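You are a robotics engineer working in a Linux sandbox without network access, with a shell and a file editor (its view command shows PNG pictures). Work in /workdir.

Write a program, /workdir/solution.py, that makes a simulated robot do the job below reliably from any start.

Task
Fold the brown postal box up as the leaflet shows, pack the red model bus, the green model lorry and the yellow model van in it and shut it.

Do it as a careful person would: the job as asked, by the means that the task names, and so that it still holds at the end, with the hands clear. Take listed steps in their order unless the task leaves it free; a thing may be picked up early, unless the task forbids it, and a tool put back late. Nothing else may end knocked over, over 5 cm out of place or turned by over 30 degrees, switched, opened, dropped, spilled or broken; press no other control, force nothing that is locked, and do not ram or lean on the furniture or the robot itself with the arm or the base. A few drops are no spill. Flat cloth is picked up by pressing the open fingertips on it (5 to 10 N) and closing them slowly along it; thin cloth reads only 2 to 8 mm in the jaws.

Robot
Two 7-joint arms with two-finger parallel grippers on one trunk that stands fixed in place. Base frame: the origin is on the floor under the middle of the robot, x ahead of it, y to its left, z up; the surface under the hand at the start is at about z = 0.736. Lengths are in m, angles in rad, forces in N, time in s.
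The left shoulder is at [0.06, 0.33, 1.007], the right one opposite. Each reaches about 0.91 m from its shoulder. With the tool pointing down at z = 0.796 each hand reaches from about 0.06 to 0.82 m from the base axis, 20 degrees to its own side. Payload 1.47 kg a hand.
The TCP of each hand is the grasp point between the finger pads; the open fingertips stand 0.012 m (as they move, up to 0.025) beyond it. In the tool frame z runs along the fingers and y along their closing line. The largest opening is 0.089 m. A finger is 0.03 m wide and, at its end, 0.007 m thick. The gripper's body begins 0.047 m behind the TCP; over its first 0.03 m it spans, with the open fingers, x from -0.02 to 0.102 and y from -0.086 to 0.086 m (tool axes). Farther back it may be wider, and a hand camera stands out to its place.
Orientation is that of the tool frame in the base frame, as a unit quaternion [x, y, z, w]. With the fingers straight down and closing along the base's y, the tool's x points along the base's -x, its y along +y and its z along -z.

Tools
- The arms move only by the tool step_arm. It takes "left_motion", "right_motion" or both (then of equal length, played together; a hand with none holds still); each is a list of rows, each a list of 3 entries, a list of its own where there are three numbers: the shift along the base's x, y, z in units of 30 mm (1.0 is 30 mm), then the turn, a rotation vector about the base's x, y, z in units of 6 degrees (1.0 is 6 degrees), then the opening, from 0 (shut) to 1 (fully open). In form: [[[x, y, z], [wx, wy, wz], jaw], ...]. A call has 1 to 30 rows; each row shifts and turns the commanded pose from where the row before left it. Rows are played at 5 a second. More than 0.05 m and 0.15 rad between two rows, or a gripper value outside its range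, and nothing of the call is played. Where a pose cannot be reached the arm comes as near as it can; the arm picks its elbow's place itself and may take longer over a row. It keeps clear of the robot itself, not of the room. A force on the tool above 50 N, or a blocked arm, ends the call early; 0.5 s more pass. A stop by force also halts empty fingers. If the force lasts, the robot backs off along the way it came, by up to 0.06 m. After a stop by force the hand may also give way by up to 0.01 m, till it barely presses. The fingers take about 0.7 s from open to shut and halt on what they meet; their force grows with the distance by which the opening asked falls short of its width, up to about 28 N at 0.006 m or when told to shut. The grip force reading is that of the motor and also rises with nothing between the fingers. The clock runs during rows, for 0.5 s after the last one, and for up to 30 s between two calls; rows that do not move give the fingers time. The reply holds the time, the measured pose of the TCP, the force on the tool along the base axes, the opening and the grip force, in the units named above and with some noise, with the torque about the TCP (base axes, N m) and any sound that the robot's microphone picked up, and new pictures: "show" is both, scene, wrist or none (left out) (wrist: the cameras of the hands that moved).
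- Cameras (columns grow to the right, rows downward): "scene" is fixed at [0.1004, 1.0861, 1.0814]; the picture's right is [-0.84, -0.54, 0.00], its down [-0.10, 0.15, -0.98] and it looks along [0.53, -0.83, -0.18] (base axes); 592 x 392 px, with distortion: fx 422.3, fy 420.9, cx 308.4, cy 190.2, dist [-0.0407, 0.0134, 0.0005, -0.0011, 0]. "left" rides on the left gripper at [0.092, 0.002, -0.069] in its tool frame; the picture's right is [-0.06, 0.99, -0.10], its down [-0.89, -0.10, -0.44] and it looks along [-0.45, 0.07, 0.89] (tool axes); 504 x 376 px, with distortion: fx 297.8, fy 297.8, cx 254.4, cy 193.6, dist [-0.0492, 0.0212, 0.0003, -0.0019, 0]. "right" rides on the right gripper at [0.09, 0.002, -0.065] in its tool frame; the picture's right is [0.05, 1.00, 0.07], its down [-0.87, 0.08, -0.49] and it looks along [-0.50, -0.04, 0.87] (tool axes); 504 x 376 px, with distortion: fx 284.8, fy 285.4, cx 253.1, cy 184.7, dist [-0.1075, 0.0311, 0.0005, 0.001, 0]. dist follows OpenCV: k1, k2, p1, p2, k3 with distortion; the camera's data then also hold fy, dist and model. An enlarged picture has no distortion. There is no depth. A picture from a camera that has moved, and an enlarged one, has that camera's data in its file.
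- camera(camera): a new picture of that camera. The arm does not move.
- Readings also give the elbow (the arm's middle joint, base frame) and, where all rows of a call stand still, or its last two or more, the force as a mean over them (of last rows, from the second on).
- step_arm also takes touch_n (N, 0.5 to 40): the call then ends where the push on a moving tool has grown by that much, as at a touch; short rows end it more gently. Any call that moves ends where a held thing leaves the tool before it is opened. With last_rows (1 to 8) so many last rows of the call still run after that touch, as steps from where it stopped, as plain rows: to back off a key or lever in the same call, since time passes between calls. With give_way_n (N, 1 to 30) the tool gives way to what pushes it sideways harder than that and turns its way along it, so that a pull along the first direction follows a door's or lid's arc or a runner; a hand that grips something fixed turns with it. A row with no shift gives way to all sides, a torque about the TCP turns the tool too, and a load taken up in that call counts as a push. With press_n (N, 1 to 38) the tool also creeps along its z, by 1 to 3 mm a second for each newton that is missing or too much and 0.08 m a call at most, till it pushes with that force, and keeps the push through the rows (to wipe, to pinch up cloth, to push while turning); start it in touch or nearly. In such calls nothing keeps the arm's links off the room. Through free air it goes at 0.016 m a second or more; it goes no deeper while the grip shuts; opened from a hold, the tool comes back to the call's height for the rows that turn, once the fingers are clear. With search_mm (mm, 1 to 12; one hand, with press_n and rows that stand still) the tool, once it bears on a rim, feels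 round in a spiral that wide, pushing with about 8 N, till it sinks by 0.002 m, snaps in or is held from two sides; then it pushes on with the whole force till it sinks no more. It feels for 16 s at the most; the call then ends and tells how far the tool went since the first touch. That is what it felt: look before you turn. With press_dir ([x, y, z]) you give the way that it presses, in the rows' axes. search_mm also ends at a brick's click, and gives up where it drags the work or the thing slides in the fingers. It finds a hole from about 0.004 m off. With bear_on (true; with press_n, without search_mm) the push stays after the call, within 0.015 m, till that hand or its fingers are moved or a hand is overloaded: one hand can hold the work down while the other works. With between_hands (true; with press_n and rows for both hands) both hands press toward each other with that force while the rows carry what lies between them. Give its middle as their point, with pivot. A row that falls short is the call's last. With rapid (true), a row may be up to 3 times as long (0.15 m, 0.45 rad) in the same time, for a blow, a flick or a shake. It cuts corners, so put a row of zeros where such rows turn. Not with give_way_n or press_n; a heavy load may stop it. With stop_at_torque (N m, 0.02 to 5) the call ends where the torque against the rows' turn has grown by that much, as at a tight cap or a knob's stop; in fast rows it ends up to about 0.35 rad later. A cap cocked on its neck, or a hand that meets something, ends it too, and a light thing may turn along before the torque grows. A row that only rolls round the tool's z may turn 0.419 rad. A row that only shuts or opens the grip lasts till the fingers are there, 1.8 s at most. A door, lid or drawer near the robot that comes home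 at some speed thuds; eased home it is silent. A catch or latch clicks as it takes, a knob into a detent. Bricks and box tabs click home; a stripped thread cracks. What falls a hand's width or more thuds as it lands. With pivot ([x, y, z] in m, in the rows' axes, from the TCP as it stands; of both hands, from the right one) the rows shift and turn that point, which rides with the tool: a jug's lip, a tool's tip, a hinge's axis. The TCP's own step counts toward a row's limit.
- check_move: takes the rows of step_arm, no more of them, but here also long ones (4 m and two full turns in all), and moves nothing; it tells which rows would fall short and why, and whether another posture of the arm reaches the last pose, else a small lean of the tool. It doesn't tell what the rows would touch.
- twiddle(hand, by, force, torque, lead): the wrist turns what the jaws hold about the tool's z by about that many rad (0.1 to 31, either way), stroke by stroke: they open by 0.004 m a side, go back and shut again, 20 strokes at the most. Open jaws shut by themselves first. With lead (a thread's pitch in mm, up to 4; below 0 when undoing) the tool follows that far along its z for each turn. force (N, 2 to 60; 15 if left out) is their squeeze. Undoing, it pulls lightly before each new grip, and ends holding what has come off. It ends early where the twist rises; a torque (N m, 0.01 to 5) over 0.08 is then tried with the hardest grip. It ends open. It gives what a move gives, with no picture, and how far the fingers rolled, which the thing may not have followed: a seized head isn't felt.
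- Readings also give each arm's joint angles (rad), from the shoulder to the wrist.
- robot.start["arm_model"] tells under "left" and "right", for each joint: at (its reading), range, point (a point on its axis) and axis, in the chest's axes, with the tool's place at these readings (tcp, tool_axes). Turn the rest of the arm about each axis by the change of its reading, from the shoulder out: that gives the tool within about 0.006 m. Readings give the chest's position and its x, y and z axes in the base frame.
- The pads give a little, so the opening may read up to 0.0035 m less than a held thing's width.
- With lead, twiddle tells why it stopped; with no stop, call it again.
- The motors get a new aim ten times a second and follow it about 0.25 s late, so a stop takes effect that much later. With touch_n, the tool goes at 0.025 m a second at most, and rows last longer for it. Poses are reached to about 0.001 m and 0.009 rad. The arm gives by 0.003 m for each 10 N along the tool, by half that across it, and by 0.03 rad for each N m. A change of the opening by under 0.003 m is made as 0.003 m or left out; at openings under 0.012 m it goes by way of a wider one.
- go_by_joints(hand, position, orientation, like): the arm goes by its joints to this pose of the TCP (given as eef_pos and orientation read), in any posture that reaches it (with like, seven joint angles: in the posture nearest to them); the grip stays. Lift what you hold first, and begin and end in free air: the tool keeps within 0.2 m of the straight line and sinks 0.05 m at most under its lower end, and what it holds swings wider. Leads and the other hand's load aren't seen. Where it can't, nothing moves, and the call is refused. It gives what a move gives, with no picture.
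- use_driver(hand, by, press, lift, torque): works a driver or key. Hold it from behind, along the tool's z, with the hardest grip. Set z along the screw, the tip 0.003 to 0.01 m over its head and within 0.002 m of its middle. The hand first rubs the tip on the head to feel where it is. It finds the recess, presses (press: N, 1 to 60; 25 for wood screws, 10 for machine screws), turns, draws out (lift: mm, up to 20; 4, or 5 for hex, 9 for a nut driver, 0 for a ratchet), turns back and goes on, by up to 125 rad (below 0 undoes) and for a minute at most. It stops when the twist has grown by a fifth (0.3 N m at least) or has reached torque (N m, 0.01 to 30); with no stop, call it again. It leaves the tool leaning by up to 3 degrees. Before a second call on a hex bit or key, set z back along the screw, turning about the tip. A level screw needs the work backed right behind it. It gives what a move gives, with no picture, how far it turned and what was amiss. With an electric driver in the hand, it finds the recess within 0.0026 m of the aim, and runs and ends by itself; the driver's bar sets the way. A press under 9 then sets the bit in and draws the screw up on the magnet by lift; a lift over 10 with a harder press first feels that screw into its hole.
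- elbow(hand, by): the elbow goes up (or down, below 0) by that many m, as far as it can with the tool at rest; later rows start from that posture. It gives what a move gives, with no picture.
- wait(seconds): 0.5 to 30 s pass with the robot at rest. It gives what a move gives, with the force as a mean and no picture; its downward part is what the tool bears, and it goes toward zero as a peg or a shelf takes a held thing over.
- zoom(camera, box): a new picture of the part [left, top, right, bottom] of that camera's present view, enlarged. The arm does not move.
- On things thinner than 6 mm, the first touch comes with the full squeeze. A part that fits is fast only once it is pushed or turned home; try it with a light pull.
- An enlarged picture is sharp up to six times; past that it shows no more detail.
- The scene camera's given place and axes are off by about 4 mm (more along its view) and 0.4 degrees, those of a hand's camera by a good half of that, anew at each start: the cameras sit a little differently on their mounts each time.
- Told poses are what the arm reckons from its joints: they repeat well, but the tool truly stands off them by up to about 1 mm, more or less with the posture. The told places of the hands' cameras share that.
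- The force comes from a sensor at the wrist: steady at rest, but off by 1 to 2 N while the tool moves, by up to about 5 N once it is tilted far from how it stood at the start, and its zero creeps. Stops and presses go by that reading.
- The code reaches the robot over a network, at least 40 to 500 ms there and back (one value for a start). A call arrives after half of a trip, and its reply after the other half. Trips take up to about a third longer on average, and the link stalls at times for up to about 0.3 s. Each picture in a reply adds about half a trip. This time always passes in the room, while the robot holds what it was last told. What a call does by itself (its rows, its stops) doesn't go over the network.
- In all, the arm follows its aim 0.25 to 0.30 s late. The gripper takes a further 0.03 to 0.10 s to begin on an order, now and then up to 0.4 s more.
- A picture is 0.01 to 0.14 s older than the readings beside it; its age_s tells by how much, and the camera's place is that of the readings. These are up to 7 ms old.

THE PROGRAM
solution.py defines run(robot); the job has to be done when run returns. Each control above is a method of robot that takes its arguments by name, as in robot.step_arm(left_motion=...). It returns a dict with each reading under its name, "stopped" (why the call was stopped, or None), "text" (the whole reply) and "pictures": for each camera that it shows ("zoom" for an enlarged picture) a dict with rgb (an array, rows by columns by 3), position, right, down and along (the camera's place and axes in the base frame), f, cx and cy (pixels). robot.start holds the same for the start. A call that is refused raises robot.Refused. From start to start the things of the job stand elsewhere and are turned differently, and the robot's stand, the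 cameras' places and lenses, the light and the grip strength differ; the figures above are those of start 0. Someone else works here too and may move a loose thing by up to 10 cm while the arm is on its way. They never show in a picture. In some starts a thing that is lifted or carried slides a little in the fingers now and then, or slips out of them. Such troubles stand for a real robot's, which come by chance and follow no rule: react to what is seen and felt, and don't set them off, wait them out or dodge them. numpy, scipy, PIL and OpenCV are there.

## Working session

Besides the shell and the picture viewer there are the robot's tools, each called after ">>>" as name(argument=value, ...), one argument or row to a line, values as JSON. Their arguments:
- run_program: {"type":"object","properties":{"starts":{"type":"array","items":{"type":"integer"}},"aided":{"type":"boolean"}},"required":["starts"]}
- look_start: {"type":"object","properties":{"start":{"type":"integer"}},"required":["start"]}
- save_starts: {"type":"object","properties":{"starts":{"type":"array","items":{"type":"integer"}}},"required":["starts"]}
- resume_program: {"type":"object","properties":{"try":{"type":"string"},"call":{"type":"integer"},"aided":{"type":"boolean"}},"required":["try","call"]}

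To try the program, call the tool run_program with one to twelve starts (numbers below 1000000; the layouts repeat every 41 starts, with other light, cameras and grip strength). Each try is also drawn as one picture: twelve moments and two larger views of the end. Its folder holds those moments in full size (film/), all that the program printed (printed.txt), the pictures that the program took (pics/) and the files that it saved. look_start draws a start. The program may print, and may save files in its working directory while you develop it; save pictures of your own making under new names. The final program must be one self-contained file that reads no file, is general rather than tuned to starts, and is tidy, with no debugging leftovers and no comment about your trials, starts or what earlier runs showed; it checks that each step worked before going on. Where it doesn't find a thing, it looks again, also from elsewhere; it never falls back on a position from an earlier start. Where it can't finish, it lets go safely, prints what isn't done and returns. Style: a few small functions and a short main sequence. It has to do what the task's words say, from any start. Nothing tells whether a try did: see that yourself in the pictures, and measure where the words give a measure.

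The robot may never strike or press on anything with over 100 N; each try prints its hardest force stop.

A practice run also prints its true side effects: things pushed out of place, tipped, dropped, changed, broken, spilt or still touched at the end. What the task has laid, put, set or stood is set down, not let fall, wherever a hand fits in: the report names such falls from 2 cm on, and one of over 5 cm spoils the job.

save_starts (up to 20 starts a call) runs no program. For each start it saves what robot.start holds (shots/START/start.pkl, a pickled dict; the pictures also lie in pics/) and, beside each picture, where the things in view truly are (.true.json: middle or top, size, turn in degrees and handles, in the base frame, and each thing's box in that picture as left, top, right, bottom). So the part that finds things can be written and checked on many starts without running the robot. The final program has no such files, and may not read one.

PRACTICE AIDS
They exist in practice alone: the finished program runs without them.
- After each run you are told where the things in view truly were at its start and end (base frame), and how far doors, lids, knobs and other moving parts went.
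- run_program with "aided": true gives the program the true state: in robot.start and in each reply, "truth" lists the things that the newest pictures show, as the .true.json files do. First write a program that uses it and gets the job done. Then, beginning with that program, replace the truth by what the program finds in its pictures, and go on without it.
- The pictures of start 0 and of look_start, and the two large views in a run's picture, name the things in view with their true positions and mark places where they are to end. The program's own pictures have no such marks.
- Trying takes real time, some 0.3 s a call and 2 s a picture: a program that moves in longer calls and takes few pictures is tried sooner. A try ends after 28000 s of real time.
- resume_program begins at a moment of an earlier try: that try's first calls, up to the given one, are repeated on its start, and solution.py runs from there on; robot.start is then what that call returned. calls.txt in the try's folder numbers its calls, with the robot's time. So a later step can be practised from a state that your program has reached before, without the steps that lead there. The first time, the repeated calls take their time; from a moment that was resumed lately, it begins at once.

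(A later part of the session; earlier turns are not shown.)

View /workdir/tmp/ver.png

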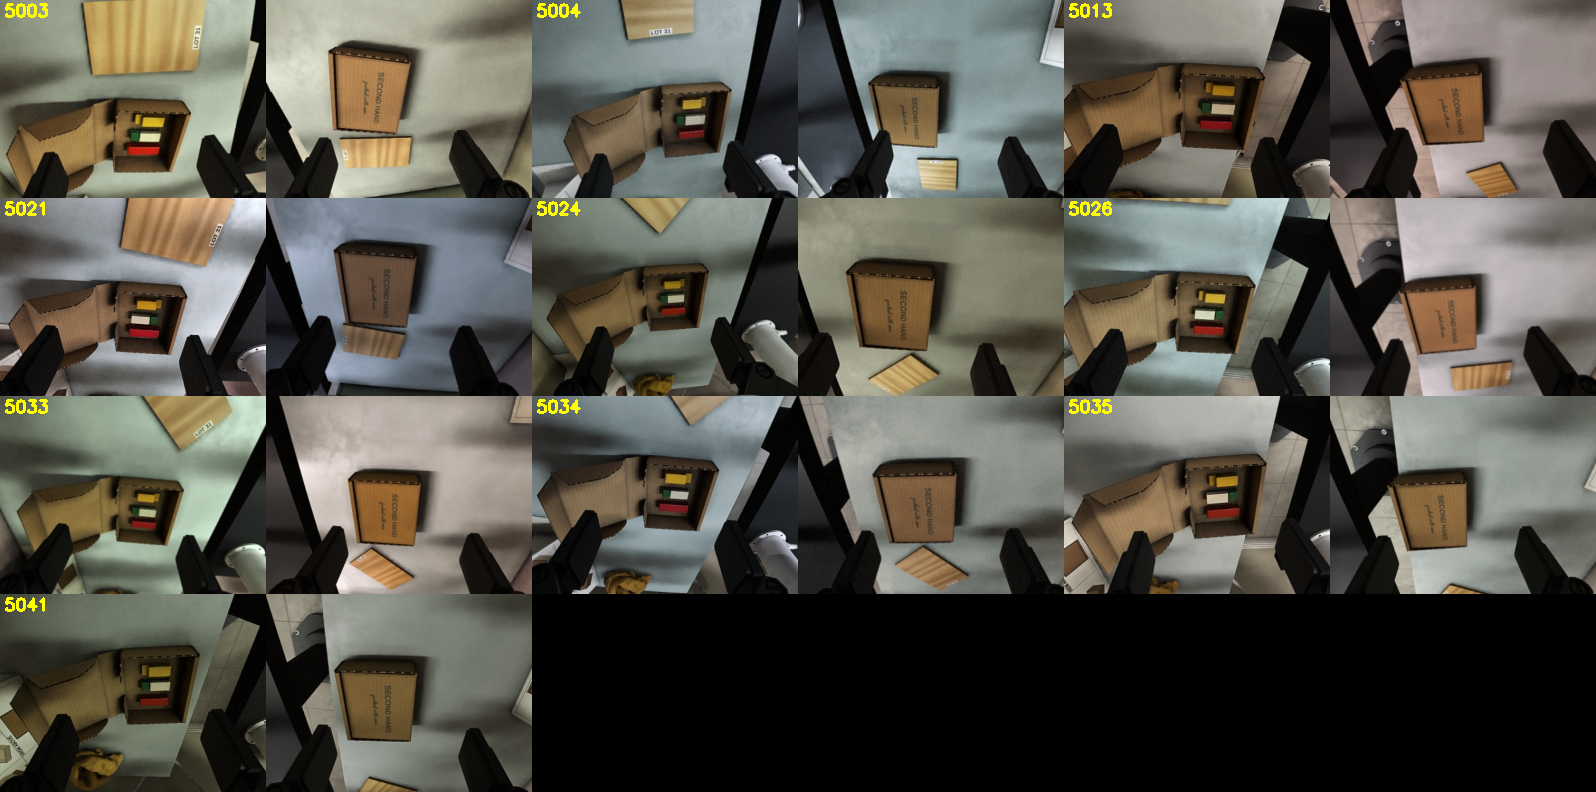

